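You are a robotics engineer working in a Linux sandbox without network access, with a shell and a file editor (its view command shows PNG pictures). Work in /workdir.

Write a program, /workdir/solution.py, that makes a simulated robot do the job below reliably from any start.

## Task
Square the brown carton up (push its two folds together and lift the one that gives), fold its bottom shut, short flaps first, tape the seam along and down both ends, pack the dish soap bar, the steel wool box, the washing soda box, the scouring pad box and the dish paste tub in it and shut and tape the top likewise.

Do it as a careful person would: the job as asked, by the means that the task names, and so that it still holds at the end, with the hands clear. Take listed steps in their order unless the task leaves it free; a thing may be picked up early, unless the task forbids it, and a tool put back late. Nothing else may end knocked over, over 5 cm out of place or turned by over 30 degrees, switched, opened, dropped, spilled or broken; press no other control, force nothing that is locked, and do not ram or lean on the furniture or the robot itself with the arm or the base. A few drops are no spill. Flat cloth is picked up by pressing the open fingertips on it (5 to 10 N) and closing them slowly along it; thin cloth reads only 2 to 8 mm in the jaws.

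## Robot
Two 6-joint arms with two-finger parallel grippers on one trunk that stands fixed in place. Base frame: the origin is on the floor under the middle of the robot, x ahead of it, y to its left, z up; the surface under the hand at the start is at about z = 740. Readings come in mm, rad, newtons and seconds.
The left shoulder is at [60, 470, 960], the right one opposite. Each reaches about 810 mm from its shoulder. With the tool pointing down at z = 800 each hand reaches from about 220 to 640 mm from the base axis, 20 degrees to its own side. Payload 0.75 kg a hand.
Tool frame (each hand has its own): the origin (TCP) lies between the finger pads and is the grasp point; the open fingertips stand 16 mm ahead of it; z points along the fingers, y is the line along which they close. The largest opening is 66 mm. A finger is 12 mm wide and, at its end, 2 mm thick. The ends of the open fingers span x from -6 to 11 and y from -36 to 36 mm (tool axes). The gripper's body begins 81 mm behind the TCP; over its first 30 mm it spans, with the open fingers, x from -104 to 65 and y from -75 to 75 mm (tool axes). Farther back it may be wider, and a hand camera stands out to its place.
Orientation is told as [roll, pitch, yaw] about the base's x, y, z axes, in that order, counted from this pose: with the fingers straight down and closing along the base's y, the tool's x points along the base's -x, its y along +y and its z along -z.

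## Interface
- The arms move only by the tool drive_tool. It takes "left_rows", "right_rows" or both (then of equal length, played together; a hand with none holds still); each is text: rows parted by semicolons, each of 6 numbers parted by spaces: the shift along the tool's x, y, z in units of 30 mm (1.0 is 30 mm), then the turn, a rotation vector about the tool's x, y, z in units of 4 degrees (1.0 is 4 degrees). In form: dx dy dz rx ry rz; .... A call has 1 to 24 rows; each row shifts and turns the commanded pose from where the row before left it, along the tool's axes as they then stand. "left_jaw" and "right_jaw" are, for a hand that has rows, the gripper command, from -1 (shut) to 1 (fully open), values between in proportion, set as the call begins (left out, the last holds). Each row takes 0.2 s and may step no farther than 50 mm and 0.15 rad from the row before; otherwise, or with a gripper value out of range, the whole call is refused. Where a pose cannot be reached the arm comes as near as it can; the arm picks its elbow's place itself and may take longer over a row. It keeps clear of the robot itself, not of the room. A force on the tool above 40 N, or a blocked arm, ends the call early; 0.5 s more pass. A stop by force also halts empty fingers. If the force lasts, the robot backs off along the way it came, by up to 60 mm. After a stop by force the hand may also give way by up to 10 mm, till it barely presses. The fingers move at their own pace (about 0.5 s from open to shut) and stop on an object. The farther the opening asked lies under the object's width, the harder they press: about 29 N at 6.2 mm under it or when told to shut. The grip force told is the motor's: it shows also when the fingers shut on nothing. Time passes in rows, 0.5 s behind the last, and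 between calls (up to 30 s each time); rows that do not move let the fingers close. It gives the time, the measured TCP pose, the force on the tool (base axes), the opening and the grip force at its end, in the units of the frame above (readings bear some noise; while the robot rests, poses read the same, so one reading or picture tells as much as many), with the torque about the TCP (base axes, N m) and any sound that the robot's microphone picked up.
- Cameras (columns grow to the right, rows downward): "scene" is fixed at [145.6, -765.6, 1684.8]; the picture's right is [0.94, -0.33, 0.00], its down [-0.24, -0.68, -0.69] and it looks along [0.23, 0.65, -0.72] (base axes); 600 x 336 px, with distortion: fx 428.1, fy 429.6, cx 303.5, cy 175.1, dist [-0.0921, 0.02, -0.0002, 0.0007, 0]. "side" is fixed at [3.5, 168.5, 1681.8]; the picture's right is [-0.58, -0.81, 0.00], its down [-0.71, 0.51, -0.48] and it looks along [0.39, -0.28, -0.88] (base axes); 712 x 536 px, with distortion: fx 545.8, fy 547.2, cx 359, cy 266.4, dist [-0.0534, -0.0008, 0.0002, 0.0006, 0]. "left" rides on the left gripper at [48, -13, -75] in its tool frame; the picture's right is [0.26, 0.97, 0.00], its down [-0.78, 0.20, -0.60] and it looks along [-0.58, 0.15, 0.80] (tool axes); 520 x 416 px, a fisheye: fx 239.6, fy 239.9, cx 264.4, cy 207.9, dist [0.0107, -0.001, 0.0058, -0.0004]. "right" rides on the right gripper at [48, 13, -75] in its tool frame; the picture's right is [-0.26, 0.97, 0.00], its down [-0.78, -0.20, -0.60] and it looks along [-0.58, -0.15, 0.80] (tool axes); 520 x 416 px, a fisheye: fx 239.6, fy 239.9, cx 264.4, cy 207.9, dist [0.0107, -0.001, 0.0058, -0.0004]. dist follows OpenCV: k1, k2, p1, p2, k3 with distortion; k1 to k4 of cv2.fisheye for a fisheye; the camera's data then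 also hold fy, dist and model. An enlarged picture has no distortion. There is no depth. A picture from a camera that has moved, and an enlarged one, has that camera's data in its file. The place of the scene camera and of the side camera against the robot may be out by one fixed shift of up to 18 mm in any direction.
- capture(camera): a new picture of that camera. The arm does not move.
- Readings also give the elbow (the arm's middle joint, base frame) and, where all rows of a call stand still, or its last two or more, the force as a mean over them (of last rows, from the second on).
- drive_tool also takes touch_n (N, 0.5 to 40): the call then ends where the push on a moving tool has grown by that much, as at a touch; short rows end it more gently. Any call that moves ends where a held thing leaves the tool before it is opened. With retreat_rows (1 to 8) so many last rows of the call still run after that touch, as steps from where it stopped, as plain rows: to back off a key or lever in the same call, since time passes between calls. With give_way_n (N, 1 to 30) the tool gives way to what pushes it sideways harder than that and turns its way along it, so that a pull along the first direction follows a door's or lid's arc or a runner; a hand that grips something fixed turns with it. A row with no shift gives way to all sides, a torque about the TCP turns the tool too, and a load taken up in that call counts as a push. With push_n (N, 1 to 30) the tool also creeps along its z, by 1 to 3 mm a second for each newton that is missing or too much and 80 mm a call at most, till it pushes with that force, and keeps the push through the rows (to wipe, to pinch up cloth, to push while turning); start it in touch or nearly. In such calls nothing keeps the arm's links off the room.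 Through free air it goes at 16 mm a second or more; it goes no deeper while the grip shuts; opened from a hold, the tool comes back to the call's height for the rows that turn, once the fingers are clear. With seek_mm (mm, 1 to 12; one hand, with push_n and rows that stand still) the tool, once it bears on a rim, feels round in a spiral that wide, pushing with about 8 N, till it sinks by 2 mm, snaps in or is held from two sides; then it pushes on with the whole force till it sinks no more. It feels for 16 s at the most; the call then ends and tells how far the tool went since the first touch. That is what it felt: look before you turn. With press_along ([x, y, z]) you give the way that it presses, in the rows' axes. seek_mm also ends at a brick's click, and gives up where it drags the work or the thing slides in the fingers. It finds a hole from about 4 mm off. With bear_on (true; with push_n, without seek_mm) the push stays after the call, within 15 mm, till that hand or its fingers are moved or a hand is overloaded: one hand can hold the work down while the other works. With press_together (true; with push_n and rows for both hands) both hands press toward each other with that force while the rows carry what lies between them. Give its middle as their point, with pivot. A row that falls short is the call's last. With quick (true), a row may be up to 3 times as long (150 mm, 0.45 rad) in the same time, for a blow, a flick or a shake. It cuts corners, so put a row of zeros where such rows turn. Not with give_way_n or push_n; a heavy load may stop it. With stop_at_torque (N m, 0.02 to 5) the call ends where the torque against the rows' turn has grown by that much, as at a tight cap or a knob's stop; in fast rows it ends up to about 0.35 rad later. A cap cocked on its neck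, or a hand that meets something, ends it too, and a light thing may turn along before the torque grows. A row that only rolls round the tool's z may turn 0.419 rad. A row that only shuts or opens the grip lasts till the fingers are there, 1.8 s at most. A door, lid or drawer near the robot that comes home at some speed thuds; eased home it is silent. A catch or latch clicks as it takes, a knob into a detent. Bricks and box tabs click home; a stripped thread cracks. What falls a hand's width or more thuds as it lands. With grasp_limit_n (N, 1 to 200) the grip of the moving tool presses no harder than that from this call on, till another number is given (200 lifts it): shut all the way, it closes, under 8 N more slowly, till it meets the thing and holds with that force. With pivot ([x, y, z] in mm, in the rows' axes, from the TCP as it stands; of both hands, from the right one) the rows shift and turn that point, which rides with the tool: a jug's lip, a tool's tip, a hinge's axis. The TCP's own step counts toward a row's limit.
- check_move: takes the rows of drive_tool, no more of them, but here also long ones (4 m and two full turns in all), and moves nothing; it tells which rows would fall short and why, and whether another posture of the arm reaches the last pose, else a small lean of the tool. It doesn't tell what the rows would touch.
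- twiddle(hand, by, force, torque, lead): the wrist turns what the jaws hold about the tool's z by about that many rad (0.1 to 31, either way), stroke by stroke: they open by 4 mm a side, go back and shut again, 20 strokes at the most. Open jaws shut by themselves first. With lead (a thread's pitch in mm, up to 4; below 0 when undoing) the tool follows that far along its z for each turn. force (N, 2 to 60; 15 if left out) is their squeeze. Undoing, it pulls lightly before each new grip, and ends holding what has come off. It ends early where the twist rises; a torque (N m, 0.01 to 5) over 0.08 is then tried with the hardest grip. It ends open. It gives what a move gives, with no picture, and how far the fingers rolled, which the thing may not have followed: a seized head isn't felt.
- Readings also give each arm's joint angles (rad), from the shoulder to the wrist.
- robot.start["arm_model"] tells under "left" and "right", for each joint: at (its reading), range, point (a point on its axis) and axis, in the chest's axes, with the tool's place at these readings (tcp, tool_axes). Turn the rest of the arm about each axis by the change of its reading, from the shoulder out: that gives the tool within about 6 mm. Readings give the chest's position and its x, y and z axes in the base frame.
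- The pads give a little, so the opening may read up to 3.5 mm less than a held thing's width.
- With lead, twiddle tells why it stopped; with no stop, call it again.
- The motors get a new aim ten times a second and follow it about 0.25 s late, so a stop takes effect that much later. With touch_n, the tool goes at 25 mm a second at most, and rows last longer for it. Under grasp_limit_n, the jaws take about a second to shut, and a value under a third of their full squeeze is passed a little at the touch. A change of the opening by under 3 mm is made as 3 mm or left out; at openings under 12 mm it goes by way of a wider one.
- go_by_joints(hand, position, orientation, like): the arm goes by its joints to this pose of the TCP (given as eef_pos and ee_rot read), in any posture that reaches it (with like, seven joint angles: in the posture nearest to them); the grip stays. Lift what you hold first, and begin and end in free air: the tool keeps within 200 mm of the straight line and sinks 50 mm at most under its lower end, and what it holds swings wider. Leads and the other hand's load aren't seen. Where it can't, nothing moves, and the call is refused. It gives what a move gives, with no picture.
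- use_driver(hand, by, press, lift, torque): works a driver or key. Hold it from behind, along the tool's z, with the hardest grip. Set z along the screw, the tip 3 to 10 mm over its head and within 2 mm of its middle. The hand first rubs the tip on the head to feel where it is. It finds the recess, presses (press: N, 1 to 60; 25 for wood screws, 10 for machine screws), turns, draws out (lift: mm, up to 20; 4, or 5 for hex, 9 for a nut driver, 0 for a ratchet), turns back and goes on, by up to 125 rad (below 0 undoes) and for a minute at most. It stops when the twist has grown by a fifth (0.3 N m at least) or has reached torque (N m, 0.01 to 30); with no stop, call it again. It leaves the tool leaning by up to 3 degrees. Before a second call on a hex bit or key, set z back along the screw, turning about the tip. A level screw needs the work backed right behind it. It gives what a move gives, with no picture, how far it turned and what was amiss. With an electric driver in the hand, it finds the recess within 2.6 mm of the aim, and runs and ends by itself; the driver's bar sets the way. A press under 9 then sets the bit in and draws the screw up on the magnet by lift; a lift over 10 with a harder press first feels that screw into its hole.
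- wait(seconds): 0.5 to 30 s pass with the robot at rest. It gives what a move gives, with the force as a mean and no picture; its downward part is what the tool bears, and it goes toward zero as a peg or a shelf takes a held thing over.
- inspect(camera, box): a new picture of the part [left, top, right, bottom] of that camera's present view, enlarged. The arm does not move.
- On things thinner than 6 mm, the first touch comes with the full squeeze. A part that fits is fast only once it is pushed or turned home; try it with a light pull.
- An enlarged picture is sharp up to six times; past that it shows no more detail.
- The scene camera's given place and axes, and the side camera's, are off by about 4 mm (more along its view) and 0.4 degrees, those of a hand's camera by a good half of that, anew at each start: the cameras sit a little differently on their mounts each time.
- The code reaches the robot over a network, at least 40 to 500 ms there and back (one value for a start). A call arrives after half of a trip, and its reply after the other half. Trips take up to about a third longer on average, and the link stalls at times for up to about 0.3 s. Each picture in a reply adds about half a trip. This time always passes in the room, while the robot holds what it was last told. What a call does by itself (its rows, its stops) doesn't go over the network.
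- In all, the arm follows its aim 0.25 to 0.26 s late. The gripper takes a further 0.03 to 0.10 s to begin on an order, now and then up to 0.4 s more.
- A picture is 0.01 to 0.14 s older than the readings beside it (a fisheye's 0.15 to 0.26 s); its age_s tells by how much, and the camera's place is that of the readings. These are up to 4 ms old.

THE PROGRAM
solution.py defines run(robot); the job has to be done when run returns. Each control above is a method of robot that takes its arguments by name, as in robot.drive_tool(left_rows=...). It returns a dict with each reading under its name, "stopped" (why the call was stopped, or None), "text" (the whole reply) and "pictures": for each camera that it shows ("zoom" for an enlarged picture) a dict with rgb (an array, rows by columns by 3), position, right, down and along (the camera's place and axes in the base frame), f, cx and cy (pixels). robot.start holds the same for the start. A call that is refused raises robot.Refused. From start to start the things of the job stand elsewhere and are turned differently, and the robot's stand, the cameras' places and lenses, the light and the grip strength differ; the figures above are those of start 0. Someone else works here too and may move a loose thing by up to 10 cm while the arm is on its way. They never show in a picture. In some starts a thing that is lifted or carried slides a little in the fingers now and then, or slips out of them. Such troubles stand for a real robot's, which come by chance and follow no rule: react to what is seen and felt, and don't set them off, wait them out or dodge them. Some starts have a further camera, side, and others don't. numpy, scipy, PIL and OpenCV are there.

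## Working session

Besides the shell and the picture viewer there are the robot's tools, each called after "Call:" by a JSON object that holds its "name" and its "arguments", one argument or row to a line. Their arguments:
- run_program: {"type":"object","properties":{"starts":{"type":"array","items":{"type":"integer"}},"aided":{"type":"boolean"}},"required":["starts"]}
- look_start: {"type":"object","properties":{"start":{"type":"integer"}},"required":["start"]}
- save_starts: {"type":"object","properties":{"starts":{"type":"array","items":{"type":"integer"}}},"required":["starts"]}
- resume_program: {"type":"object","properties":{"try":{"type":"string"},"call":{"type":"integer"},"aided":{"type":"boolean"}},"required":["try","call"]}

Start 0 reads:
t: 0.0
left_eef_pos: [324.1, 143.0, 1046.4]
left_ee_rot: [0.01, 0.007, 0.0]
left_force: [0.1, -0.8, -0.2]
left_moment: [0.01, 0.02, 0.03]
left_grip_width: 66.0
left_grasp_force: 0.0
left_joint angles: [0.892, 0.218, 0.0, 1.332, 0.0, 1.604, 0.89]
left_elbow: [136.9, 374.0, 1240.0]
right_eef_pos: [303.7, -739.1, 1015.0]
right_ee_rot: [0.03, 0.024, -0.002]
right_force: [-0.6, 0.1, -0.3]
right_moment: [0.02, 0.0, 0.0]
right_grip_width: 66.0
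right_grasp_force: 0.0
right_joint angles: [-0.836, 0.047, 0.0, 1.665, 0.0, 1.468, -0.834]
right_elbow: [110.0, -525.0, 1257.0]
chest position: [0.1, 0.0, 959.9]
chest axes: [[1.0, 0.0, 0.0], [0.0, 1.0, 0.0], [0.0, 0.0, 1.0]]
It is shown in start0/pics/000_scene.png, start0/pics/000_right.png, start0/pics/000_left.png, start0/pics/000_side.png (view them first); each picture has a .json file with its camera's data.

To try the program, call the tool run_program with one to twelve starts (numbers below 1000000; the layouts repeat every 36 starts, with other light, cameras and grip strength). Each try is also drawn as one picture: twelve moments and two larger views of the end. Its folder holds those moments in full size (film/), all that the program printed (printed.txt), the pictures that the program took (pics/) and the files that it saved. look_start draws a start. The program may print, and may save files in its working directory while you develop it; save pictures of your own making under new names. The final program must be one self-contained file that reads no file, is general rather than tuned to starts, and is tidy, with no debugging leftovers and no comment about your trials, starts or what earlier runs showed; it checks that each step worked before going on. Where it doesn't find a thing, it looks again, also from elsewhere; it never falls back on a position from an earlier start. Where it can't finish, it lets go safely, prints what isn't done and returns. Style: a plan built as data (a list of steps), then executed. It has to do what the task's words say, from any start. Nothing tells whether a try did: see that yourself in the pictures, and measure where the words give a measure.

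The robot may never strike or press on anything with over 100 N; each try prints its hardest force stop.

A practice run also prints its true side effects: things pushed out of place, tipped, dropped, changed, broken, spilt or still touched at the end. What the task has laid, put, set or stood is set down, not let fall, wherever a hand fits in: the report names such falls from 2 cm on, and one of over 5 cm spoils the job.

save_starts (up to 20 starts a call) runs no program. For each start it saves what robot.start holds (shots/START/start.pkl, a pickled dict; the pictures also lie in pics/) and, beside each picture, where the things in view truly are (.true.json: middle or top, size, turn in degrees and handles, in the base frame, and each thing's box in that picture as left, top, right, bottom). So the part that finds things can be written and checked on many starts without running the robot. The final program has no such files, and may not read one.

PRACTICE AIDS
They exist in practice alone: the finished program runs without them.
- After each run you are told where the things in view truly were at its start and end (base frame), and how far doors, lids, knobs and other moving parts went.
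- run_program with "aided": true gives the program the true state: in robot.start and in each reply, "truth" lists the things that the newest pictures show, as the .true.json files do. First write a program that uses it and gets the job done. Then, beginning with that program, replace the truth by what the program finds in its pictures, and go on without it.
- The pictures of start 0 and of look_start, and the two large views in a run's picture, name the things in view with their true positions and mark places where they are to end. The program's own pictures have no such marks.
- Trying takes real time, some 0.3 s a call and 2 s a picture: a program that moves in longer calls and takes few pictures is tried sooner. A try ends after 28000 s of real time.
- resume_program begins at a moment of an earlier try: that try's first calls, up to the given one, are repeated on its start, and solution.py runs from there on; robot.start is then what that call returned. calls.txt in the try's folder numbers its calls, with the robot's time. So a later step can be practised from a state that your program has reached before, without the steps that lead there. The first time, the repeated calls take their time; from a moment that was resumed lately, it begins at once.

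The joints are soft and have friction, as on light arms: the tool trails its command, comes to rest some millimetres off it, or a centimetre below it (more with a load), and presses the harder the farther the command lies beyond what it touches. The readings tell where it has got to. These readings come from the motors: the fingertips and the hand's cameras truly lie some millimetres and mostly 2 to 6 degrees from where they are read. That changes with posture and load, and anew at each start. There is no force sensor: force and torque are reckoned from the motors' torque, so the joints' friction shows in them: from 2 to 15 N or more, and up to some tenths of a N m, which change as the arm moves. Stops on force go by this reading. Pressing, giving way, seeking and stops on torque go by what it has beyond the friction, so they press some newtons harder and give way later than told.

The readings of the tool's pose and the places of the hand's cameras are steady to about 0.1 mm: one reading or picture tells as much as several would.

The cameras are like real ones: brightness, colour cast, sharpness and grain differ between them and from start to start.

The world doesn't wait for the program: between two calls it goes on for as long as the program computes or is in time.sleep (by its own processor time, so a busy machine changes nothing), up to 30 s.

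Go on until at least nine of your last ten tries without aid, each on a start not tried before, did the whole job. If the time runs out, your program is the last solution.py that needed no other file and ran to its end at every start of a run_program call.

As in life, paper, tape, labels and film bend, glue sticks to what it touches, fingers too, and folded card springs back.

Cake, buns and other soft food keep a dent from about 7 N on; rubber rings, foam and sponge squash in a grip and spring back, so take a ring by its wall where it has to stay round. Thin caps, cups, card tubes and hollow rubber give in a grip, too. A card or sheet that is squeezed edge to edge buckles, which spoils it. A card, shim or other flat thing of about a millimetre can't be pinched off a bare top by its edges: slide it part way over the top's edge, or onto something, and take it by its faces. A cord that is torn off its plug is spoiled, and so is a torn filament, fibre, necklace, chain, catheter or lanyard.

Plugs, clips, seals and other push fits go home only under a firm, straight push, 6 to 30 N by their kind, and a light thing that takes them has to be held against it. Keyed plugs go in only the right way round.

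```bash
cd /workdir; ls -laR . | head -60; nproc; free -g; python3 -c "import cv2, scipy, numpy; print(cv2.__version__, scipy.__version__, numpy.__version__)"
```

```text
.:
total 16
drwxr-xr-x  4 agent agent 4096 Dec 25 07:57 .
drwxr-xr-x 22 root  root  4096 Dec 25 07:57 ..
drwxr-xr-x  2 agent agent 4096 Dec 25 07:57 pics
drwxr-xr-x  3 agent agent 4096 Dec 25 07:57 start0

./pics:
total 8
drwxr-xr-x 2 agent agent 4096 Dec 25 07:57 .
drwxr-xr-x 4 agent agent 4096 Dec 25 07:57 ..

./start0:
total 12
drwxr-xr-x 3 agent agent 4096 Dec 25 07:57 .
drwxr-xr-x 4 agent agent 4096 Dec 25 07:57 ..
drwxr-xr-x 2 agent agent 4096 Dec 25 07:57 pics

./start0/pics:
total 1580
drwxr-xr-x 2 agent agent   4096 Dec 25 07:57 .
drwxr-xr-x 3 agent agent   4096 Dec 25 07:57 ..
-rw-r--r-- 1 agent agent    271 Jan  1  1970 000_left.json
-rw-r--r-- 1 agent agent 363936 Jan  1  1970 000_left.png
-rw-r--r-- 1 agent agent    274 Jan  1  1970 000_right.json
-rw-r--r-- 1 agent agent 329388 Jan  1  1970 000_right.png
-rw-r--r-- 1 agent agent    271 Jan  1  1970 000_scene.json
-rw-r--r-- 1 agent agent 328960 Jan  1  1970 000_scene.png
-rw-r--r-- 1 agent agent    274 Jan  1  1970 000_side.json
-rw-r--r-- 1 agent agent 562897 Jan  1  1970 000_side.png
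2
               total        used        free      shared  buff/cache   available
Mem:               3           0           3           0           0           3
Swap:              0           0           0
4.12.0 1.16.1 2.3.5
```

View /workdir/start0/pics/000_scene.png

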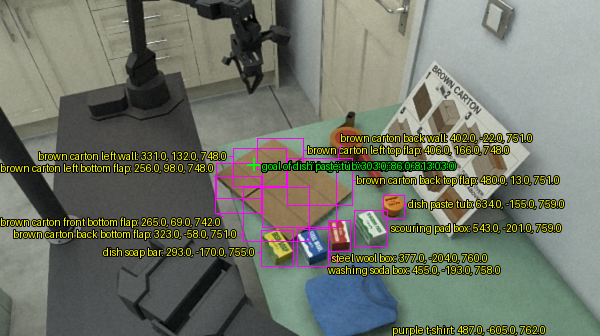

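View /workdir/start0/pics/000_side.png

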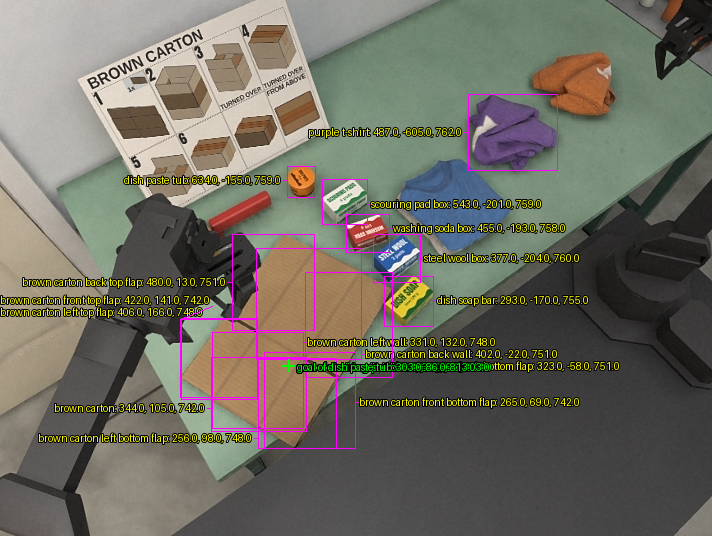

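View /workdir/start0/pics/000_left.png

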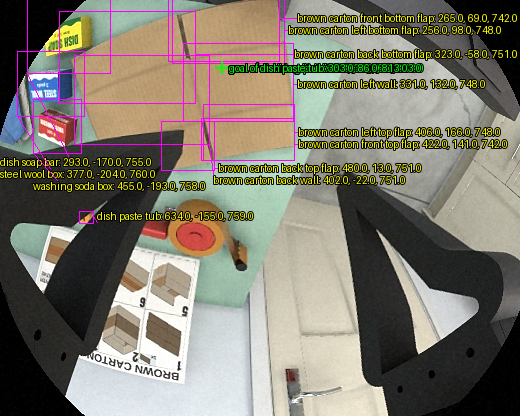

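View /workdir/start0/pics/000_right.png

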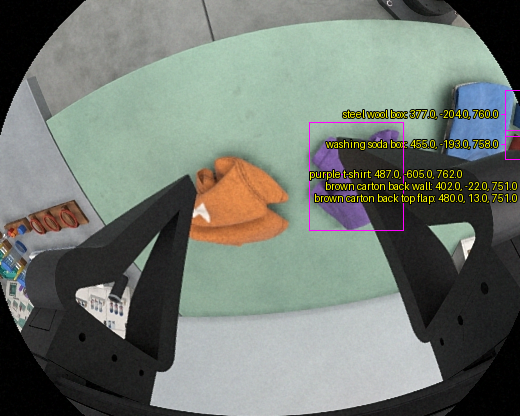

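Call:
{"name": "save_starts", "arguments": {
  "starts": [0,1,2,3,4,5,6,7,8,9,10,11,12,13,14,15,16,17]
}}

```text
shots/0: start.pkl, pics/000_scene.true.json, pics/000_right.true.json, pics/000_left.true.json, pics/000_side.true.json
shots/1: start.pkl, pics/000_scene.true.json, pics/000_right.true.json, pics/000_left.true.json, pics/000_side.true.json
shots/2: start.pkl, pics/000_scene.true.json, pics/000_right.true.json, pics/000_left.true.json, pics/000_side.true.json
shots/3: start.pkl, pics/000_scene.true.json, pics/000_right.true.json, pics/000_left.true.json, pics/000_side.true.json
shots/4: start.pkl, pics/000_scene.true.json, pics/000_right.true.json, pics/000_left.true.json, pics/000_side.true.json
shots/5: start.pkl, pics/000_scene.true.json, pics/000_right.true.json, pics/000_left.true.json, pics/000_side.true.json
shots/6: start.pkl, pics/000_scene.true.json, pics/000_right.true.json, pics/000_left.true.json, pics/000_side.true.json
shots/7: start.pkl, pics/000_scene.true.json, pics/000_right.true.json, pics/000_left.true.json, pics/000_side.true.json
shots/8: start.pkl, pics/000_scene.true.json, pics/000_right.true.json, pics/000_left.true.json, pics/000_side.true.json
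shots/9: start.pkl, pics/000_scene.true.json, pics/000_right.true.json, pics/000_left.true.json, pics/000_side.true.json
shots/10: start.pkl, pics/000_scene.true.json, pics/000_right.true.json, pics/000_left.true.json, pics/000_side.true.json
shots/11: start.pkl, pics/000_scene.true.json, pics/000_right.true.json, pics/000_left.true.json, pics/000_side.true.json
shots/12: start.pkl, pics/000_scene.true.json, pics/000_right.true.json, pics/000_left.true.json, pics/000_side.true.json
shots/13: start.pkl, pics/000_scene.true.json, pics/000_right.true.json, pics/000_left.true.json, pics/000_side.true.json
shots/14: start.pkl, pics/000_scene.true.json, pics/000_right.true.json, pics/000_left.true.json, pics/000_side.true.json
shots/15: start.pkl, pics/000_scene.true.json, pics/000_right.true.json, pics/000_left.true.json, pics/000_side.true.json
shots/16: start.pkl, pics/000_scene.true.json, pics/000_right.true.json, pics/000_left.true.json, pics/000_side.true.json
shots/17: start.pkl, pics/000_scene.true.json, pics/000_right.true.json, pics/000_left.true.json, pics/000_side.true.json
```

```bash
cd /workdir; cat start0/pics/*.json; ls -R shots | head -40
```

```text
{"position": [278.1, 129.2, 1122.4], "right": [-0.2559, 0.9666, 0.0111], "down": [0.7799, 0.1998, 0.5932], "along": [0.5711, 0.1605, -0.805], "f": 239.6, "cx": 264.4, "cy": 207.9, "fy": 239.9, "dist": [0.0107, -0.001, 0.0058, -0.0004], "model": "fisheye", "age_s": 0.221}{"position": [258.6, -728.6, 1091.9], "right": [0.2568, 0.9662, 0.0213], "down": [0.7901, -0.2225, 0.5711], "along": [0.5566, -0.1298, -0.8206], "f": 239.6, "cx": 264.4, "cy": 207.9, "fy": 239.9, "dist": [0.0107, -0.001, 0.0058, -0.0004], "model": "fisheye", "age_s": 0.181}{"position": [145.6, -765.6, 1684.8], "right": [0.9427, -0.3335, 0.0], "down":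 [-0.2415, -0.6826, -0.6898], "along": [0.23, 0.6503, -0.724], "f": 428.1, "cx": 303.5, "cy": 175.1, "fy": 429.6, "dist": [-0.0921, 0.02, -0.0002, 0.0007, 0], "model": "radial", "age_s": 0.052}{"position": [3.5, 168.5, 1681.8], "right": [-0.5826, -0.8127, 0.0], "down": [-0.7146, 0.5123, -0.4764], "along": [0.3872, -0.2776, -0.8792], "f": 545.8, "cx": 359.0, "cy": 266.4, "fy": 547.2, "dist": [-0.0534, -0.0008, 0.0002, 0.0006, 0], "model": "radial", "age_s": 0.031}shots:
0
1
10
11
12
13
14
15
16
17
2
3
4
5
6
7
8
9

shots/0:
pics
start.pkl

shots/0/pics:
000_left.json
000_left.png
000_left.true.json
000_right.json
000_right.png
000_right.true.json
000_scene.json
000_scene.png
000_scene.true.json
000_side.json
000_side.png
000_side.true.json

shots/1:
pics
```

Call:
{"name": "save_starts", "arguments": {
  "starts": [18,19,20,21,22,23,24,25,26,27,28,29,30,31,32,33,34,35]
}}

```text
shots/18: start.pkl, pics/000_scene.true.json, pics/000_right.true.json, pics/000_left.true.json, pics/000_side.true.json
shots/19: start.pkl, pics/000_scene.true.json, pics/000_right.true.json, pics/000_left.true.json, pics/000_side.true.json
shots/20: start.pkl, pics/000_scene.true.json, pics/000_right.true.json, pics/000_left.true.json, pics/000_side.true.json
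shots/21: start.pkl, pics/000_scene.true.json, pics/000_right.true.json, pics/000_left.true.json, pics/000_side.true.json
shots/22: start.pkl, pics/000_scene.true.json, pics/000_right.true.json, pics/000_left.true.json, pics/000_side.true.json
shots/23: start.pkl, pics/000_scene.true.json, pics/000_right.true.json, pics/000_left.true.json, pics/000_side.true.json
shots/24: start.pkl, pics/000_scene.true.json, pics/000_right.true.json, pics/000_left.true.json, pics/000_side.true.json
shots/25: start.pkl, pics/000_scene.true.json, pics/000_right.true.json, pics/000_left.true.json, pics/000_side.true.json
shots/26: start.pkl, pics/000_scene.true.json, pics/000_right.true.json, pics/000_left.true.json, pics/000_side.true.json
shots/27: start.pkl, pics/000_scene.true.json, pics/000_right.true.json, pics/000_left.true.json, pics/000_side.true.json
shots/28: start.pkl, pics/000_scene.true.json, pics/000_right.true.json, pics/000_left.true.json, pics/000_side.true.json
shots/29: start.pkl, pics/000_scene.true.json, pics/000_right.true.json, pics/000_left.true.json, pics/000_side.true.json
shots/30: start.pkl, pics/000_scene.true.json, pics/000_right.true.json, pics/000_left.true.json, pics/000_side.true.json
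shots/31: start.pkl, pics/000_scene.true.json, pics/000_right.true.json, pics/000_left.true.json, pics/000_side.true.json
shots/32: start.pkl, pics/000_scene.true.json, pics/000_right.true.json, pics/000_left.true.json, pics/000_side.true.json
shots/33: start.pkl, pics/000_scene.true.json, pics/000_right.true.json, pics/000_left.true.json, pics/000_side.true.json
shots/34: start.pkl, pics/000_scene.true.json, pics/000_right.true.json, pics/000_left.true.json, pics/000_side.true.json
shots/35: start.pkl, pics/000_scene.true.json, pics/000_right.true.json, pics/000_left.true.json, pics/000_side.true.json
```

```bash
cd /workdir; cat shots/0/pics/000_side.true.json; echo; python3 -c "
import pickle
d=pickle.load(open('shots/0/start.pkl','rb'))
for k,v in d.items():
    if k!='pictures': print(k, repr(v)[:3500])
print({k:list(v.keys()) for k,v in d['pictures'].items()})
"
```

```text
{"time_s": 0.0, "things": [{"name": "brown carton", "centre": [344.0, 105.0, 742.0], "size": [200.0, 101.0, 4.0], "yaw": -65.0, "tilt": 0, "foot_top_z": [740.0, 743.0], "box": [211, 357, 306, 431]}, {"name": "dish soap bar", "centre": [293.0, -170.0, 755.0], "size": [80.0, 50.0, 30.0], "yaw": -79.0, "tilt": 0, "foot_top_z": [740.0, 770.0], "box": [384, 276, 433, 326]}, {"name": "brown carton inside", "top": [303.0, 86.0, 813.0], "size": [188.0, 128.0], "yaw": -65.0}, {"name": "steel wool box", "centre": [377.0, -204.0, 760.0], "size": [75.0, 50.0, 40.0], "yaw": -86.0, "tilt": 0, "foot_top_z": [740.0, 780.0], "box": [373, 234, 420, 282]}, {"name": "washing soda box", "centre": [455.0, -193.0, 758.0], "size": [70.0, 45.0, 36.0], "yaw": 77.0, "tilt": 0, "foot_top_z": [740.0, 776.0], "box": [346, 214, 389, 252]}, {"name": "scouring pad box", "centre": [543.0, -201.0, 759.0], "size": [80.0, 50.0, 38.0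], "yaw": -87.0, "tilt": 0, "foot_top_z": [740.0, 778.0], "box": [322, 179, 367, 224]}, {"name": "dish paste tub", "centre": [634.0, -155.0, 759.0], "size": [57.0, 57.0, 38.0], "yaw": 177.0, "tilt": 0, "foot_top_z": [740.0, 778.0], "box": [287, 166, 315, 197]}, {"name": "brown carton left wall", "centre": [331.0, 132.0, 748.0], "moves": "turns", "axis": [-0.91, -0.42, 0.0], "pivot": [360.0, 69.0, 749.0], "now": 2.0, "shut_open": [90.0, 0.0], "box": [212, 332, 303, 428]}, {"name": "brown carton left top flap", "centre": [406.0, 166.0, 748.0], "handles": [[431.0, 178.0, 748.0]], "moves": "turns", "axis": [-0.41, 0.91, -0.03], "pivot": [374.0, 152.0, 748.0], "now": 0.0, "shut_open": [90.0, 0.0], "box": [181, 318, 257, 399]}, {"name": "brown carton left bottom flap", "centre": [256.0, 98.0, 748.0], "handles": [[241.0, 66.0, 749.0]], "moves": "turns", "axis": [0.41, -0.91, 0.03], "pivot": [289.0, 113.0, 748.0], "now": 0.0, "shut_open": [90.0, 0.0], "box": [258, 358, 336, 448]}, {"name": "brown carton front top flap", "centre": [422.0, 141.0, 742.0], "handles": [[447.0, 152.0, 742.0]], "moves": "turns", "axis": [0.42, -0.91, 0.0], "pivot": [390.0, 126.0, 742.0], "now": 0.0, "shut_open": [90.0, 0.0], "box": [180, 319, 257, 397]}, {"name": "brown carton front bottom flap", "centre": [265.0, 69.0, 742.0], "handles": [[227.0, 87.0, 742.0]], "moves": "turns", "axis": [-0.42, 0.91, 0.0], "pivot": [298.0, 84.0, 742.0], "now": 0.0, "shut_open": [90.0, 0.0], "box": [264, 352, 355, 448]}, {"name": "purple t-shirt", "centre": [487.0, -605.0, 762.0], "corners": [[399.0, -565.0, 749.0], [497.0, -711.0, 754.0], [593.0, -628.0, 752.0], [472.0, -500.0, 754.0]], "top_z": 800.0, "own_corners": [[454.0, -625.0, 746.0], [435.0, -614.0, 742.0], [507.0, -658.0, 743.0], [416.0, -557.0, 741.0]], "lies_open":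 0.25, "neck": [530.0, -588.0, 744.0], "box": [468, 94, 557, 170]}, {"name": "brown carton back wall", "centre": [402.0, -22.0, 751.0], "moves": "turns", "axis": [-0.91, -0.42, 0.0], "pivot": [443.0, -113.0, 749.0], "now": 178.0, "shut_open": [90.0, 0.0], "box": [256, 248, 361, 359]}, {"name": "brown carton back top flap", "centre": [480.0, 13.0, 751.0], "handles": [[505.0, 25.0, 751.0]], "moves": "turns", "axis": [-0.42, 0.91, 0.0], "pivot": [448.0, -1.0, 751.0], "now": 0.0, "shut_open": [90.0, 0.0], "box": [232, 234, 314, 330]}, {"name": "brown carton back bottom flap", "centre": [323.0, -58.0, 751.0], "handles": [[312.0, -99.0, 751.0]], "moves": "turns", "axis": [0.42, -0.91, 0.0], "pivot": [356.0, -43.0, 751.0], "now": 0.0, "shut_open": [90.0, 0.0], "box": [305, 272, 392, 377]}]}
stopped None
text 't: 0.0\nleft_eef_pos: [324.1, 143.0, 1046.4]\nleft_ee_rot: [0.01, 0.007, 0.0]\nleft_force: [0.1, -0.8, -0.2]\nleft_moment: [0.01, 0.02, 0.03]\nleft_grip_width: 66.0\nleft_grasp_force: 0.0\nleft_joint angles: [0.892, 0.218, 0.0, 1.332, 0.0, 1.604, 0.89]\nleft_elbow: [136.9, 374.0, 1240.0]\nright_eef_pos: [303.7, -739.1, 1015.0]\nright_ee_rot: [0.03, 0.024, -0.002]\nright_force: [-0.6, 0.1, -0.3]\nright_moment: [0.02, 0.0, 0.0]\nright_grip_width: 66.0\nright_grasp_force: 0.0\nright_joint angles: [-0.836, 0.047, 0.0, 1.665, 0.0, 1.468, -0.834]\nright_elbow: [110.0, -525.0, 1257.0]\nchest position: [0.1, 0.0, 959.9]\nchest axes: [[1.0, 0.0, 0.0], [0.0, 1.0, 0.0], [0.0, 0.0, 1.0]]'
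t 0.0
left_eef_pos [324.1, 143.0, 1046.4]
left_ee_rot [0.01, 0.007, 0.0]
left_force [0.1, -0.8, -0.2]
left_moment [0.01, 0.02, 0.03]
left_grip_width 66.0
left_grasp_force 0.0
left_joint angles [0.892, 0.218, 0.0, 1.332, 0.0, 1.604, 0.89]
left_elbow [136.9, 374.0, 1240.0]
right_eef_pos [303.7, -739.1, 1015.0]
right_ee_rot [0.03, 0.024, -0.002]
right_force [-0.6, 0.1, -0.3]
right_moment [0.02, 0.0, 0.0]
right_grip_width 66.0
right_grasp_force 0.0
right_joint angles [-0.836, 0.047, 0.0, 1.665, 0.0, 1.468, -0.834]
right_elbow [110.0, -525.0, 1257.0]
chest position [0.1, 0.0, 959.9]
chest axes [[1.0, 0.0, 0.0], [0.0, 1.0, 0.0], [0.0, 0.0, 1.0]]
arm_model {'left': {'at': [0.89169, 0.21782, 0.0, 1.33221, -0.00052, 1.60466, 0.89029], 'range': [[-3.05433, 3.05433], [-1.81514, 1.22173], [0.0, 0.0], [0.03491, 3.10669], [-3.05433, 3.05433], [-1.8326, 2.19911], [-3.05433, 3.05433]], 'point': [[60.0, 470.0, -48.1], [60.0, 470.0, 0.0], [60.0, 470.0, 0.0], [137.2, 374.3, 280.0], [262.8, 218.7, 284.2], [325.6, 140.9, 286.2], [324.8, 142.0, 181.5]], 'axis': [[0.0, 0.0, -1.0], [0.7782, 0.628, 0.0], [0.0, 0.0, 0.0], [0.7782, 0.628, 0.0], [-0.6279, 0.778, -0.0207], [0.7782, 0.6281, 0.0006], [0.0078, -0.0106, 0.9999]], 'slides': [False, False, False, False, False, False, False], 'tcp': [324.1, 143.0, 86.5], 'tool_axes': [[-1.0, 0.0007, 0.007], [0.0008, 0.9999, 0.0106], [-0.007, 0.0106, -0.9999]]}, 'right': {'at': [-0.83514, 0.04782, 0.0, 1.66417, 0.0007, 1.46835, -0.83479], 'range': [[-3.05433, 3.05433], [-1.81514, 1.22173], [0.0, 0.0], [0.03491, 3.10669], [-3.05433, 3.05433], [-1.8326, 2.19911], [-3.05433, 3.05433]], 'point': [[60.0, -470.0, -48.0], [60.0, -470.0, 0.0], [60.0, -470.0, 0.0], [109.5, -524.7, 296.8], [242.4, -671.5, 268.7], [308.8, -744.9, 254.6], [306.2, -741.9, 149.9]], 'axis':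 [[0.0, 0.0, 1.0], [0.7414, 0.671, 0.0], [0.0, 0.0, 0.0], [0.7414, 0.671, 0.0], [0.6643, -0.7341, -0.1407], [0.7415, 0.6709, 0.0007], [-0.0255, 0.0292, -0.9992]], 'slides': [False, False, False, False, False, False, False], 'tcp': [303.8, -739.1, 55.0], 'tool_axes': [[-0.9997, 0.0009, 0.0248], [0.0016, 0.9996, 0.0292], [-0.0247, 0.0292, -0.9993]]}}
{'scene': ['position', 'right', 'down', 'along', 'f', 'cx', 'cy', 'fy', 'dist', 'model', 'age_s', 'rgb'], 'right': ['position', 'right', 'down', 'along', 'f', 'cx', 'cy', 'fy', 'dist', 'model', 'age_s', 'rgb'], 'left': ['position', 'right', 'down', 'along', 'f', 'cx', 'cy', 'fy', 'dist', 'model', 'age_s', 'rgb'], 'side': ['position', 'right', 'down', 'along', 'f', 'cx', 'cy', 'fy', 'dist', 'model', 'age_s', 'rgb']}
```

```bash
cd /workdir; cat > tb.py <<'E'
import json,glob
for s in range(36):
    T={}
    for f in glob.glob(f'shots/{s}/pics/*.true.json'):
        for t in json.load(open(f))['things']: T[t['name']]=t
    import pickle
    d=pickle.load(open(f'shots/{s}/start.pkl','rb'))
    c=T['brown carton']
    print(s,c['centre'],c['size'],c['yaw'],T['brown carton inside'].get('size'),T['brown carton inside'].get('top'), list(d['pictures']), d['left_eef_pos'], d['right_eef_pos'])
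    print('     ',[(k,v.get('centre'),v.get('size'),v.get('yaw')) for k,v in T.items() if 'carton' not in k])
E
python3 tb.py
```

```text
0 [344.0, 105.0, 742.0] [200.0, 101.0, 4.0] -65.0 [188.0, 128.0] [303.0, 86.0, 813.0] ['scene', 'right', 'left', 'side'] [324.1, 143.0, 1046.4] [303.7, -739.1, 1015.0]
      [('dish soap bar', [293.0, -170.0, 755.0], [80.0, 50.0, 30.0], -79.0), ('steel wool box', [377.0, -204.0, 760.0], [75.0, 50.0, 40.0], -86.0), ('washing soda box', [455.0, -193.0, 758.0], [70.0, 45.0, 36.0], 77.0), ('scouring pad box', [543.0, -201.0, 759.0], [80.0, 50.0, 38.0], -87.0), ('dish paste tub', [634.0, -155.0, 759.0], [57.0, 57.0, 38.0], 177.0), ('purple t-shirt', [487.0, -605.0, 762.0], None, None)]Traceback (most recent call last):
  File "/workdir/tb.py", line 8, in <module>
    c=T['brown carton']
      ~^^^^^^^^^^^^^^^^
KeyError: 'brown carton'
```

```bash
cd /workdir; cat > mont.py <<'E'
import sys, cv2, numpy as np
def mont(files, cols, out, scale=1.0, labels=None):
    ims=[cv2.imread(f) if isinstance(f,str) else f for f in files]
    h=max(i.shape[0] for i in ims); w=max(i.shape[1] for i in ims)
    rows=(len(ims)+cols-1)//cols
    M=np.zeros((rows*h,cols*w,3),np.uint8)
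    for k,i in enumerate(ims):
        i=i.copy()
        if labels: cv2.putText(i,str(labels[k]),(5,20),cv2.FONT_HERSHEY_SIMPLEX,0.7,(0,255,255),2)
        M[k//cols*h:k//cols*h+i.shape[0],k%cols*w:k%cols*w+i.shape[1]]=i
    if scale!=1: M=cv2.resize(M,None,fx=scale,fy=scale,interpolation=cv2.INTER_AREA if scale<1 else cv2.INTER_CUBIC)
    cv2.imwrite(out,M)
if __name__=='__main__':
    fs=sys.argv[4:]
    mont(fs,int(sys.argv[2]),sys.argv[1],float(sys.argv[3]),[f.split('/')[-1][:-4] for f in fs])
E
mkdir -p v; python3 -c "
from mont import mont
mont([f'shots/{s}/pics/000_side.png' for s in range(6)],3,'v/a.png',0.9,list(range(6)))
mont([f'shots/{s}/pics/000_scene.png' for s in range(9)],3,'v/b.png',1,list(range(9)))
"
```

```text
(no output)
```

View /workdir/v/a.png

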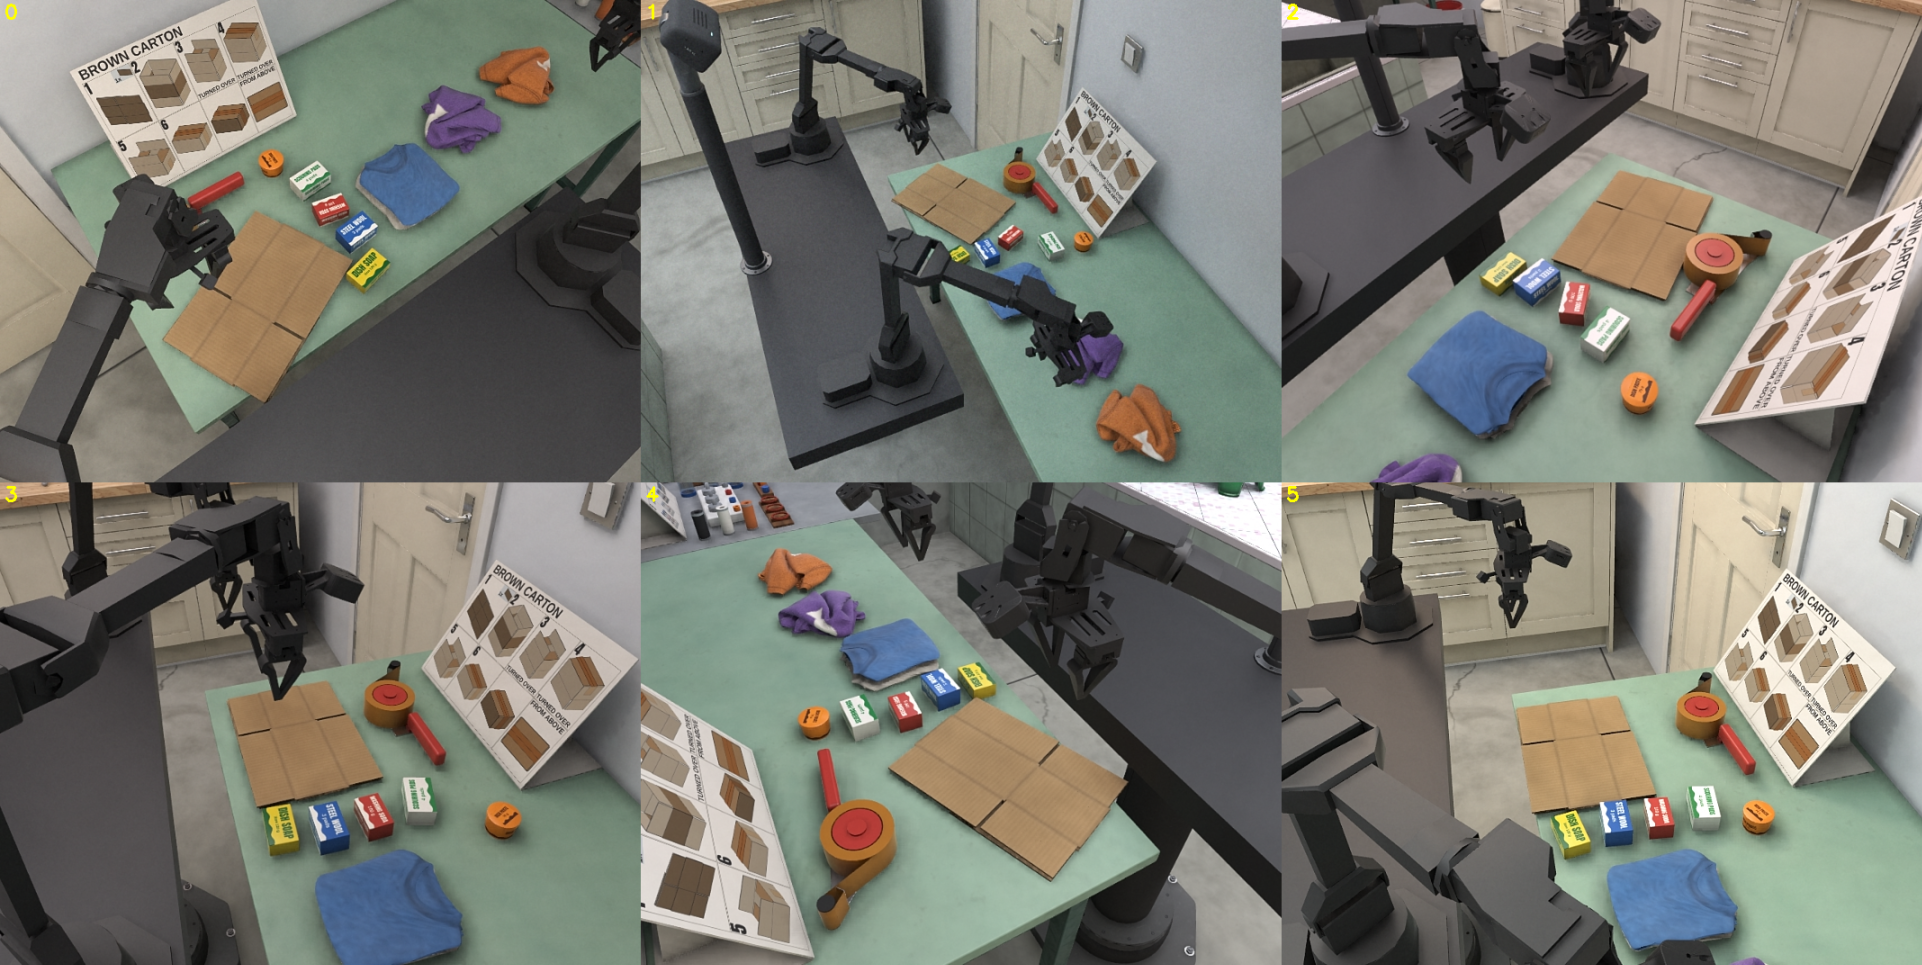

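View /workdir/v/b.png

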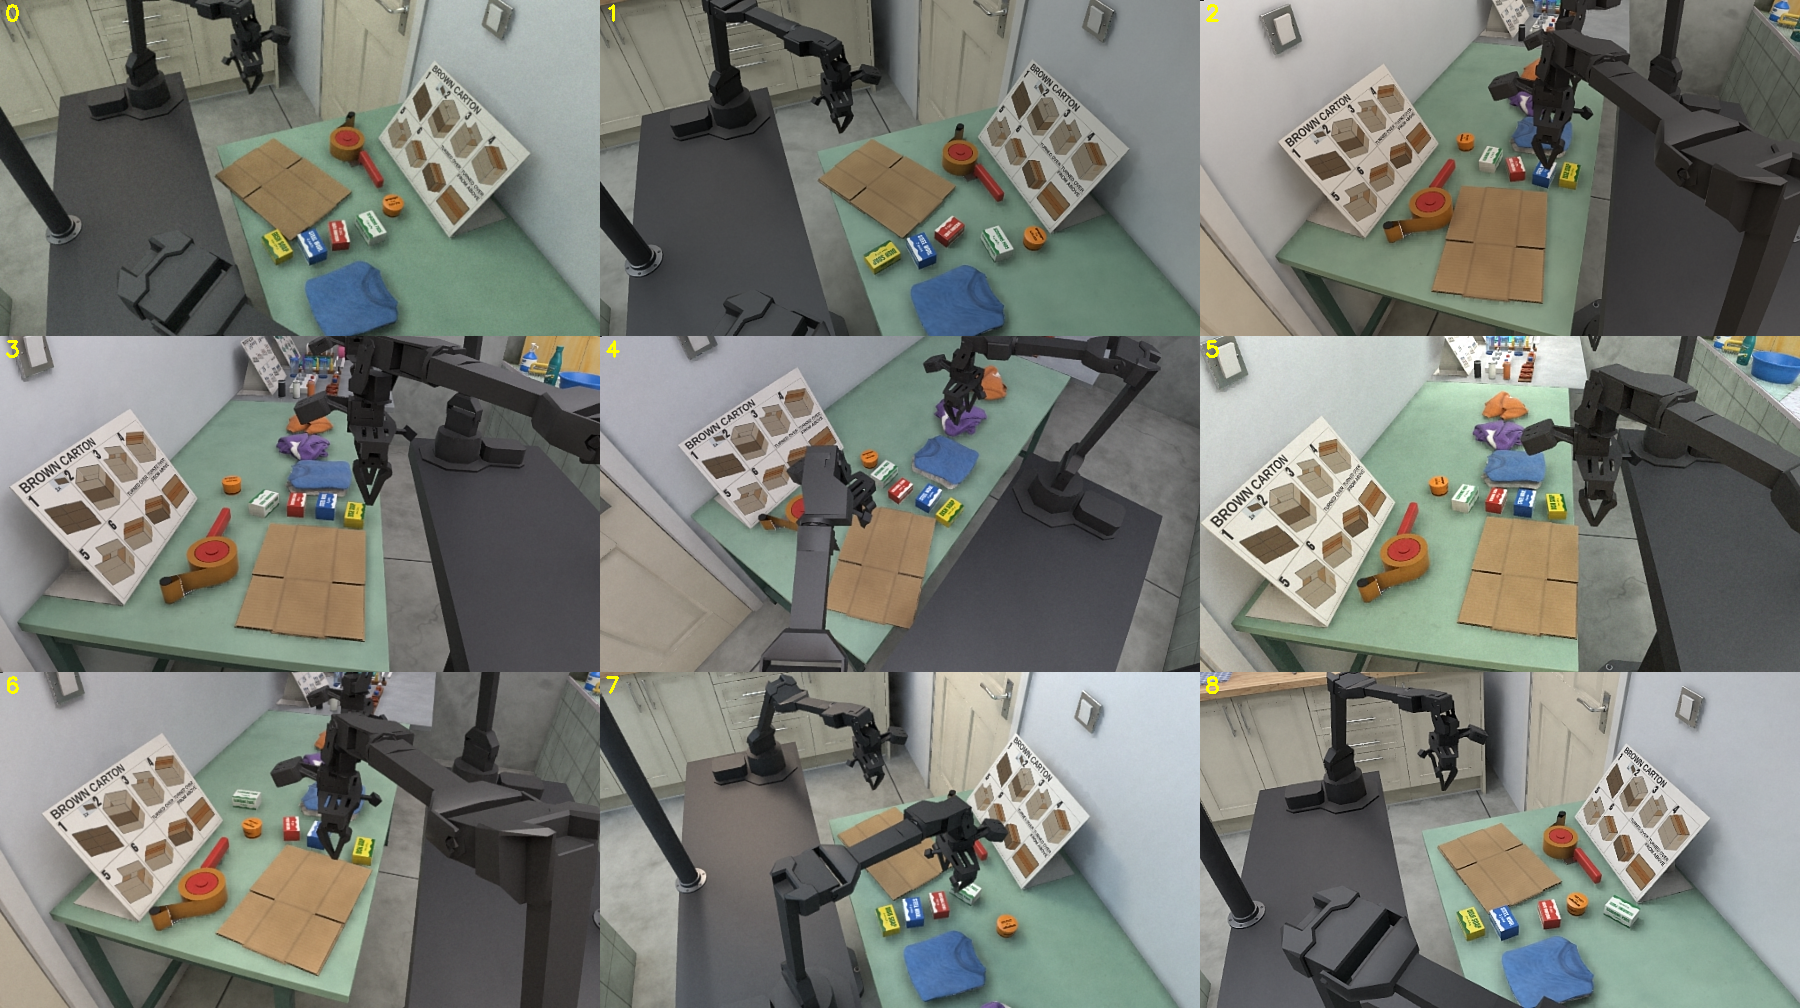

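```bash
cd /workdir; cat > tb.py <<'E'
import json,glob,pickle
names=set()
for s in range(36):
    T={}
    for f in glob.glob(f'shots/{s}/pics/*.true.json'):
        for t in json.load(open(f))['things']: T[t['name']]=t
    names|=set(T)
    d=pickle.load(open(f'shots/{s}/start.pkl','rb'))
    c=T.get('brown carton',{})
    bw=T.get('brown carton back wall',{}); lw=T.get('brown carton left wall',{})
    ins=T.get('brown carton inside',{})
    f=lambda v: None if v is None else [int(x) for x in v]
    print(s,f(c.get('centre')),f(c.get('size')),ins.get('yaw'),f(ins.get('size')),f(ins.get('top')),'bw',f(bw.get('pivot')),bw.get('now'),'lw',f(lw.get('pivot')),lw.get('now'), len(d['pictures']), f(d['left_eef_pos']), f(d['right_eef_pos']))
    print('     ',' '.join(f"{k.split()[1]}{f(v.get('centre'))[:2]}{v.get('yaw')}" for k,v in sorted(T.items()) if 'carton' not in k and 'shirt' not in k))
print(names)
E
python3 tb.py
```

```text
0 [344, 105, 742] [200, 101, 4] -65.0 [188, 128] [303, 86, 813] bw [443, -113, 749] 178.0 lw [360, 69, 749] 2.0 4 [324, 143, 1046] [303, -739, 1015]
      paste[634, -155]177.0 soap[293, -170]-79.0 pad[543, -201]-87.0 wool[377, -204]-86.0 soda[455, -193]77.0
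1 None None -61.0 [188, 128] [363, 147, 813] bw [518, -41, 749] 178.0 lw [421, 134, 749] 2.0 4 [325, 138, 991] [330, -712, 1016]
      paste[729, -230]85.0 soap[341, -135]-166.0 pad[630, -206]-91.0 wool[439, -156]-87.0 soda[533, -126]-156.0
2 [428, 188, 742] [200, 101, 4] -81.0 [188, 128] [384, 181, 813] bw [466, -49, 749] 178.0 lw [434, 149, 749] 2.0 4 [326, 137, 1041] [322, -148, 1025]
      paste[642, -218]102.0 soap[295, -149]-92.0 pad[537, -155]-91.0 wool[367, -133]-97.0 soda[455, -132]-64.0
3 [441, 70, 742] [200, 101, 4] -90.0 [188, 128] [396, 70, 813] bw [441, -170, 749] 178.0 lw [441, 30, 749] 2.0 4 [339, 103, 1028] [355, -219, 1066]
      paste[713, -333]21.0 soap[347, -230]-94.0 pad[596, -247]72.0 wool[425, -255]-92.0 soda[506, -255]-89.0
4 [331, 3, 742] [200, 101, 4] -67.0 [188, 128] [290, -14, 813] bw [424, -218, 749] 178.0 lw [346, -34, 749] 2.0 4 [353, 32, 1029] [361, -429, 1009]
      paste[617, -327]61.0 soap[287, -303]-93.0 pad[537, -305]-91.0 wool[367, -307]-88.0 soda[455, -281]-94.0
5 [447, 58, 742] [200, 101, 4] -92.0 [188, 128] [402, 59, 813] bw [439, -182, 749] 178.0 lw [445, 18, 749] 2.0 4 [340, 95, 1025] [280, -760, 1063]
      paste[723, -293]-69.0 soap[378, -247]-82.0 pad[633, -245]-101.0 wool[464, -244]-96.0 soda[544, -248]-97.0
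6 [447, 86, 742] [200, 101, 4] -99.0 [188, 128] [403, 93, 813] bw [410, -151, 749] 178.0 lw [441, 47, 749] 2.0 4 [340, 100, 997] [366, -202, 1030]
      paste[646, -201]163.0 soap[324, -193]-88.0 pad[725, -344]-178.0 wool[453, -222]88.0 soda[539, -233]-70.0
7 [385, 84, 742] [200, 101, 4] -72.0 [188, 128] [343, 70, 813] bw [460, -144, 749] 178.0 lw [398, 46, 749] 2.0 4 [350, 55, 1030] [437, -347, 1029]
      paste[618, -367]-3.0 soap[308, -244]-90.0 pad[557, -216]-57.0 wool[384, -243]-99.0 soda[464, -240]-98.0
8 [449, 155, 742] [200, 101, 4] -77.0 [188, 128] [405, 145, 813] bw [503, -79, 749] 178.0 lw [458, 116, 749] 2.0 4 [332, 123, 1041] [330, -710, 977]
      paste[618, -151]-69.0 soap[328, -123]-84.0 pad[724, -210]122.0 wool[411, -150]-84.0 soda[534, -158]81.0
9 None None -97.0 [188, 128] [347, 30, 813] bw [360, -213, 749] 178.0 lw [386, -15, 749] 2.0 4 [348, 59, 991] [464, -351, 978]
      paste[689, -299]-2.0 soap[300, -273]-92.0 pad[541, -250]-98.0 wool[392, -272]-70.0 soda[615, -294]95.0
10 None None -81.0 [188, 128] [329, 186, 813] bw [410, -44, 749] 178.0 lw [379, 153, 749] 2.0 4 [324, 142, 992] [348, -689, 1009]
      paste[674, -222]-164.0 soap[320, -115]85.0 pad[629, -116]-62.0 wool[407, -114]84.0 soda[475, -113]-90.0
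11 [468, 74, 742] [200, 101, 4] -82.0 [188, 128] [424, 68, 813] bw [502, -163, 749] 178.0 lw [474, 35, 749] 2.0 4 [342, 88, 986] [431, -266, 978]
      paste[722, -247]-78.0 soap[335, -228]-75.0 pad[583, -211]-82.0 wool[430, -227]-89.0 soda[501, -244]-93.0
12 [424, 135, 742] [200, 101, 4] -99.0 [188, 128] [380, 143, 813] bw [385, -101, 749] 178.0 lw [417, 96, 749] 2.0 4 [332, 121, 991] [318, -726, 1060]
      paste[690, -268]-3.0 soap[334, -181]-87.0 pad[596, -193]-105.0 wool[425, -174]-78.0 soda[506, -178]-106.0
13 [473, 154, 742] [200, 101, 4] -86.0 [188, 128] [428, 151, 813] bw [490, -85, 749] 178.0 lw [475, 114, 749] 2.0 4 [330, 127, 1037] [375, -183, 1009]
      paste[671, -181]50.0 soap[339, -129]-63.0 pad[579, -131]84.0 wool[432, -148]-88.0 soda[502, -155]86.0
14 None None -124.0 [188, 128] [394, 184, 813] bw [299, -41, 749] 178.0 lw [410, 126, 749] 2.0 4 [318, 155, 1051] [339, -99, 1028]
      paste[697, -209]-80.0 soap[304, -124]-89.0 pad[584, -113]-124.0 wool[396, -147]-91.0 soda[469, -135]-75.0
15 None None -78.0 [188, 128] [405, 171, 813] bw [498, -55, 749] 178.0 lw [457, 141, 749] 2.0 4 [383, 166, 980] [337, -703, 994]
      paste[665, -203]176.0 soap[302, -247]-91.0 tape[680, 109]89.0 pad[579, -131]-95.0 wool[395, -116]-85.0 soda[503, -111]-88.0
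16 [372, 138, 742] [200, 101, 4] -76.0 [188, 128] [329, 127, 813] bw [429, -96, 749] 178.0 lw [382, 99, 749] 2.0 4 [336, 111, 1021] [311, -731, 1007]
      paste[629, -341]-95.0 soap[294, -199]-95.0 pad[614, -173]-87.0 wool[365, -161]-89.0 soda[458, -165]-79.0
17 [441, 70, 742] [200, 101, 4] -90.0 [188, 128] [396, 70, 813] bw [441, -170, 749] 178.0 lw [441, 30, 749] 2.0 4 [273, 97, 1063] [343, -238, 1052]
      paste[706, -243]-161.0 soap[337, -246]-16.0 pad[587, -255]-91.0 wool[502, -214]159.0 soda[674, -329]170.0
18 None None -96.0 [188, 128] [424, 136, 813] bw [444, -107, 749] 178.0 lw [465, 92, 749] 2.0 4 [370, 192, 1022] [322, -723, 1064]
      paste[698, -248]-108.0 soap[308, -223]85.0 pad[658, -135]28.0 wool[427, -152]-95.0 soda[515, -157]-99.0
19 [443, 45, 742] [200, 101, 4] -108.0 [188, 128] [401, 59, 813] bw [369, -183, 749] 178.0 lw [431, 7, 749] 2.0 4 [289, 21, 1068] [358, -214, 1034]
      paste[631, -305]160.0 soap[300, -280]-88.0 pad[531, -293]-91.0 wool[378, -301]-90.0 soda[452, -291]-92.0
20 [441, 70, 742] [200, 101, 4] -90.0 [188, 128] [396, 70, 813] bw [441, -170, 749] 178.0 lw [441, 30, 749] 2.0 4 [401, 117, 969] [431, -303, 969]
      paste[650, -343]-104.0 soap[344, -255]-88.0 pad[587, -255]-91.0 wool[425, -255]-92.0 soda[506, -255]-89.0
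21 [371, 128, 742] [200, 101, 4] -107.0 [188, 128] [328, 140, 813] bw [302, -102, 749] 178.0 lw [359, 89, 749] 2.0 4 [376, 182, 987] [333, -118, 1018]
      paste[616, -154]-2.0 soap[289, -166]-101.0 pad[530, -173]-92.0 wool[377, -191]87.0 soda[460, -160]-97.0
22 [470, 93, 742] [200, 101, 4] -100.0 [188, 128] [426, 101, 813] bw [428, -143, 749] 178.0 lw [463, 54, 749] 2.0 4 [339, 100, 1040] [295, -743, 958]
      paste[686, -267]128.0 soap[331, -239]-134.0 pad[587, -255]-91.0 wool[426, -202]-106.0 soda[507, -212]-96.0
23 [414, 92, 742] [200, 101, 4] -99.0 [188, 128] [370, 99, 813] bw [377, -145, 749] 178.0 lw [408, 53, 749] 2.0 4 [334, 115, 1008] [310, -169, 1062]
      paste[603, -351]-51.0 soap[297, -224]-100.0 tape[608, 7]86.0 pad[595, -237]-81.0 wool[375, -229]-89.0 soda[450, -227]-76.0
24 [308, 212, 742] [200, 101, 4] -85.0 [188, 128] [264, 208, 813] bw [331, -27, 749] 178.0 lw [312, 172, 749] 2.0 4 [383, 241, 1024] [284, -58, 1067]
      paste[596, -249]-94.0 soap[297, -90]-92.0 tape[600, 167]94.0 pad[595, -99]-114.0 wool[373, -79]-95.0 soda[460, -71]-87.0
25 None None -97.0 [188, 128] [386, 174, 813] bw [399, -70, 749] 178.0 lw [425, 129, 749] 2.0 4 [362, 209, 977] [414, -771, 971]
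      paste[647, -142]173.0 soap[298, -137]-76.0 pad[560, -133]-94.0 wool[694, -255]-24.0 soda[416, -150]-61.0
26 [391, 120, 742] [200, 101, 4] -90.0 [188, 128] [346, 120, 813] bw [391, -120, 749] 178.0 lw [391, 80, 749] 2.0 4 [274, 94, 1061] [314, -162, 1054]
      paste[656, -283]-178.0 soap[294, -205]-88.0 pad[537, -205]-91.0 wool[375, -205]-92.0 soda[456, -205]-89.0
27 [460, 78, 742] [200, 101, 4] -84.0 [188, 128] [416, 73, 813] bw [484, -161, 749] 178.0 lw [464, 38, 749] 2.0 4 [339, 99, 987] [283, -756, 1023]
      paste[636, -380]19.0 soap[315, -224]101.0 pad[661, -220]3.0 wool[414, -238]-116.0 soda[521, -219]24.0
28 None None -116.0 [188, 128] [433, 82, 813] bw [366, -153, 749] 178.0 lw [455, 26, 749] 2.0 4 [336, 111, 1032] [339, -244, 1005]
      paste[733, -289]-179.0 soap[324, -230]-88.0 pad[652, -341]-84.0 wool[454, -249]-102.0 soda[560, -241]-87.0
29 [418, 60, 742] [200, 101, 4] -63.0 [188, 128] [378, 40, 813] bw [525, -155, 749] 178.0 lw [436, 24, 749] 2.0 4 [349, 57, 1017] [352, -225, 1057]
      paste[716, -270]28.0 soap[330, -236]-141.0 pad[593, -255]-88.0 wool[425, -255]-92.0 soda[509, -222]-113.0
30 [391, 120, 742] [200, 101, 4] -90.0 [188, 128] [346, 120, 813] bw [391, -120, 749] 178.0 lw [391, 80, 749] 2.0 4 [326, 135, 1001] [359, -214, 1053]
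      paste[621, -195]-90.0 soap[294, -205]-88.0 pad[482, -204]-92.0 wool[623, -295]-3.0 soda[383, -213]-13.0
31 [405, 157, 742] [200, 101, 4] -108.0 [188, 128] [363, 171, 813] bw [329, -70, 749] 178.0 lw [392, 119, 749] 2.0 4 [316, 158, 1045] [331, -712, 1039]
      paste[610, -133]-156.0 soap[509, -145]90.0 pad[599, -246]-36.0 wool[688, -237]91.0 soda[363, -148]155.0
32 [456, 107, 742] [200, 101, 4] -92.0 [188, 128] [411, 108, 813] bw [449, -133, 749] 178.0 lw [455, 67, 749] 2.0 4 [334, 116, 1031] [362, -208, 997]
      paste[613, -216]-34.0 soap[329, -247]-96.0 pad[710, -228]3.0 wool[413, -175]-85.0 soda[503, -219]-88.0
33 [421, 199, 742] [200, 101, 4] -97.0 [188, 128] [377, 204, 813] bw [393, -39, 749] 178.0 lw [417, 159, 749] 2.0 4 [355, 220, 1056] [346, -695, 1054]
      paste[634, -165]-170.0 soap[324, -163]-15.0 pad[518, -123]8.0 wool[427, -92]-101.0 soda[639, -277]-90.0
34 [440, 172, 742] [200, 101, 4] -111.0 [188, 128] [398, 188, 813] bw [354, -52, 749] 178.0 lw [426, 135, 749] 2.0 4 [358, 215, 1063] [334, -116, 997]
      paste[712, -247]-12.0 soap[321, -143]108.0 pad[588, -123]-86.0 wool[417, -126]-2.0 soda[506, -118]-101.0
35 None None -107.0 [188, 128] [436, 67, 813] bw [411, -175, 749] 178.0 lw [468, 16, 749] 2.0 4 [347, 68, 1017] [431, -267, 990]
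      paste[666, -215]20.0 soap[335, -221]-54.0 pad[548, -263]13.0 wool[676, -303]164.0 soda[446, -262]-168.0
{'brown carton back wall', 'brown carton inside', 'washing soda box', 'brown carton front top flap', 'purple t-shirt', 'red tape gun', 'brown carton front bottom flap', 'folded blue t-shirt', 'brown carton back top flap', 'dish soap bar', 'brown carton right top flap', 'folded cream t-shirt', 'dish paste tub', 'brown carton right bottom flap', 'steel wool box', 'brown carton left top flap', 'brown carton', 'brown carton right wall', 'brown carton left wall', 'brown carton back bottom flap', 'scouring pad box', 'brown carton left bottom flap'}
```

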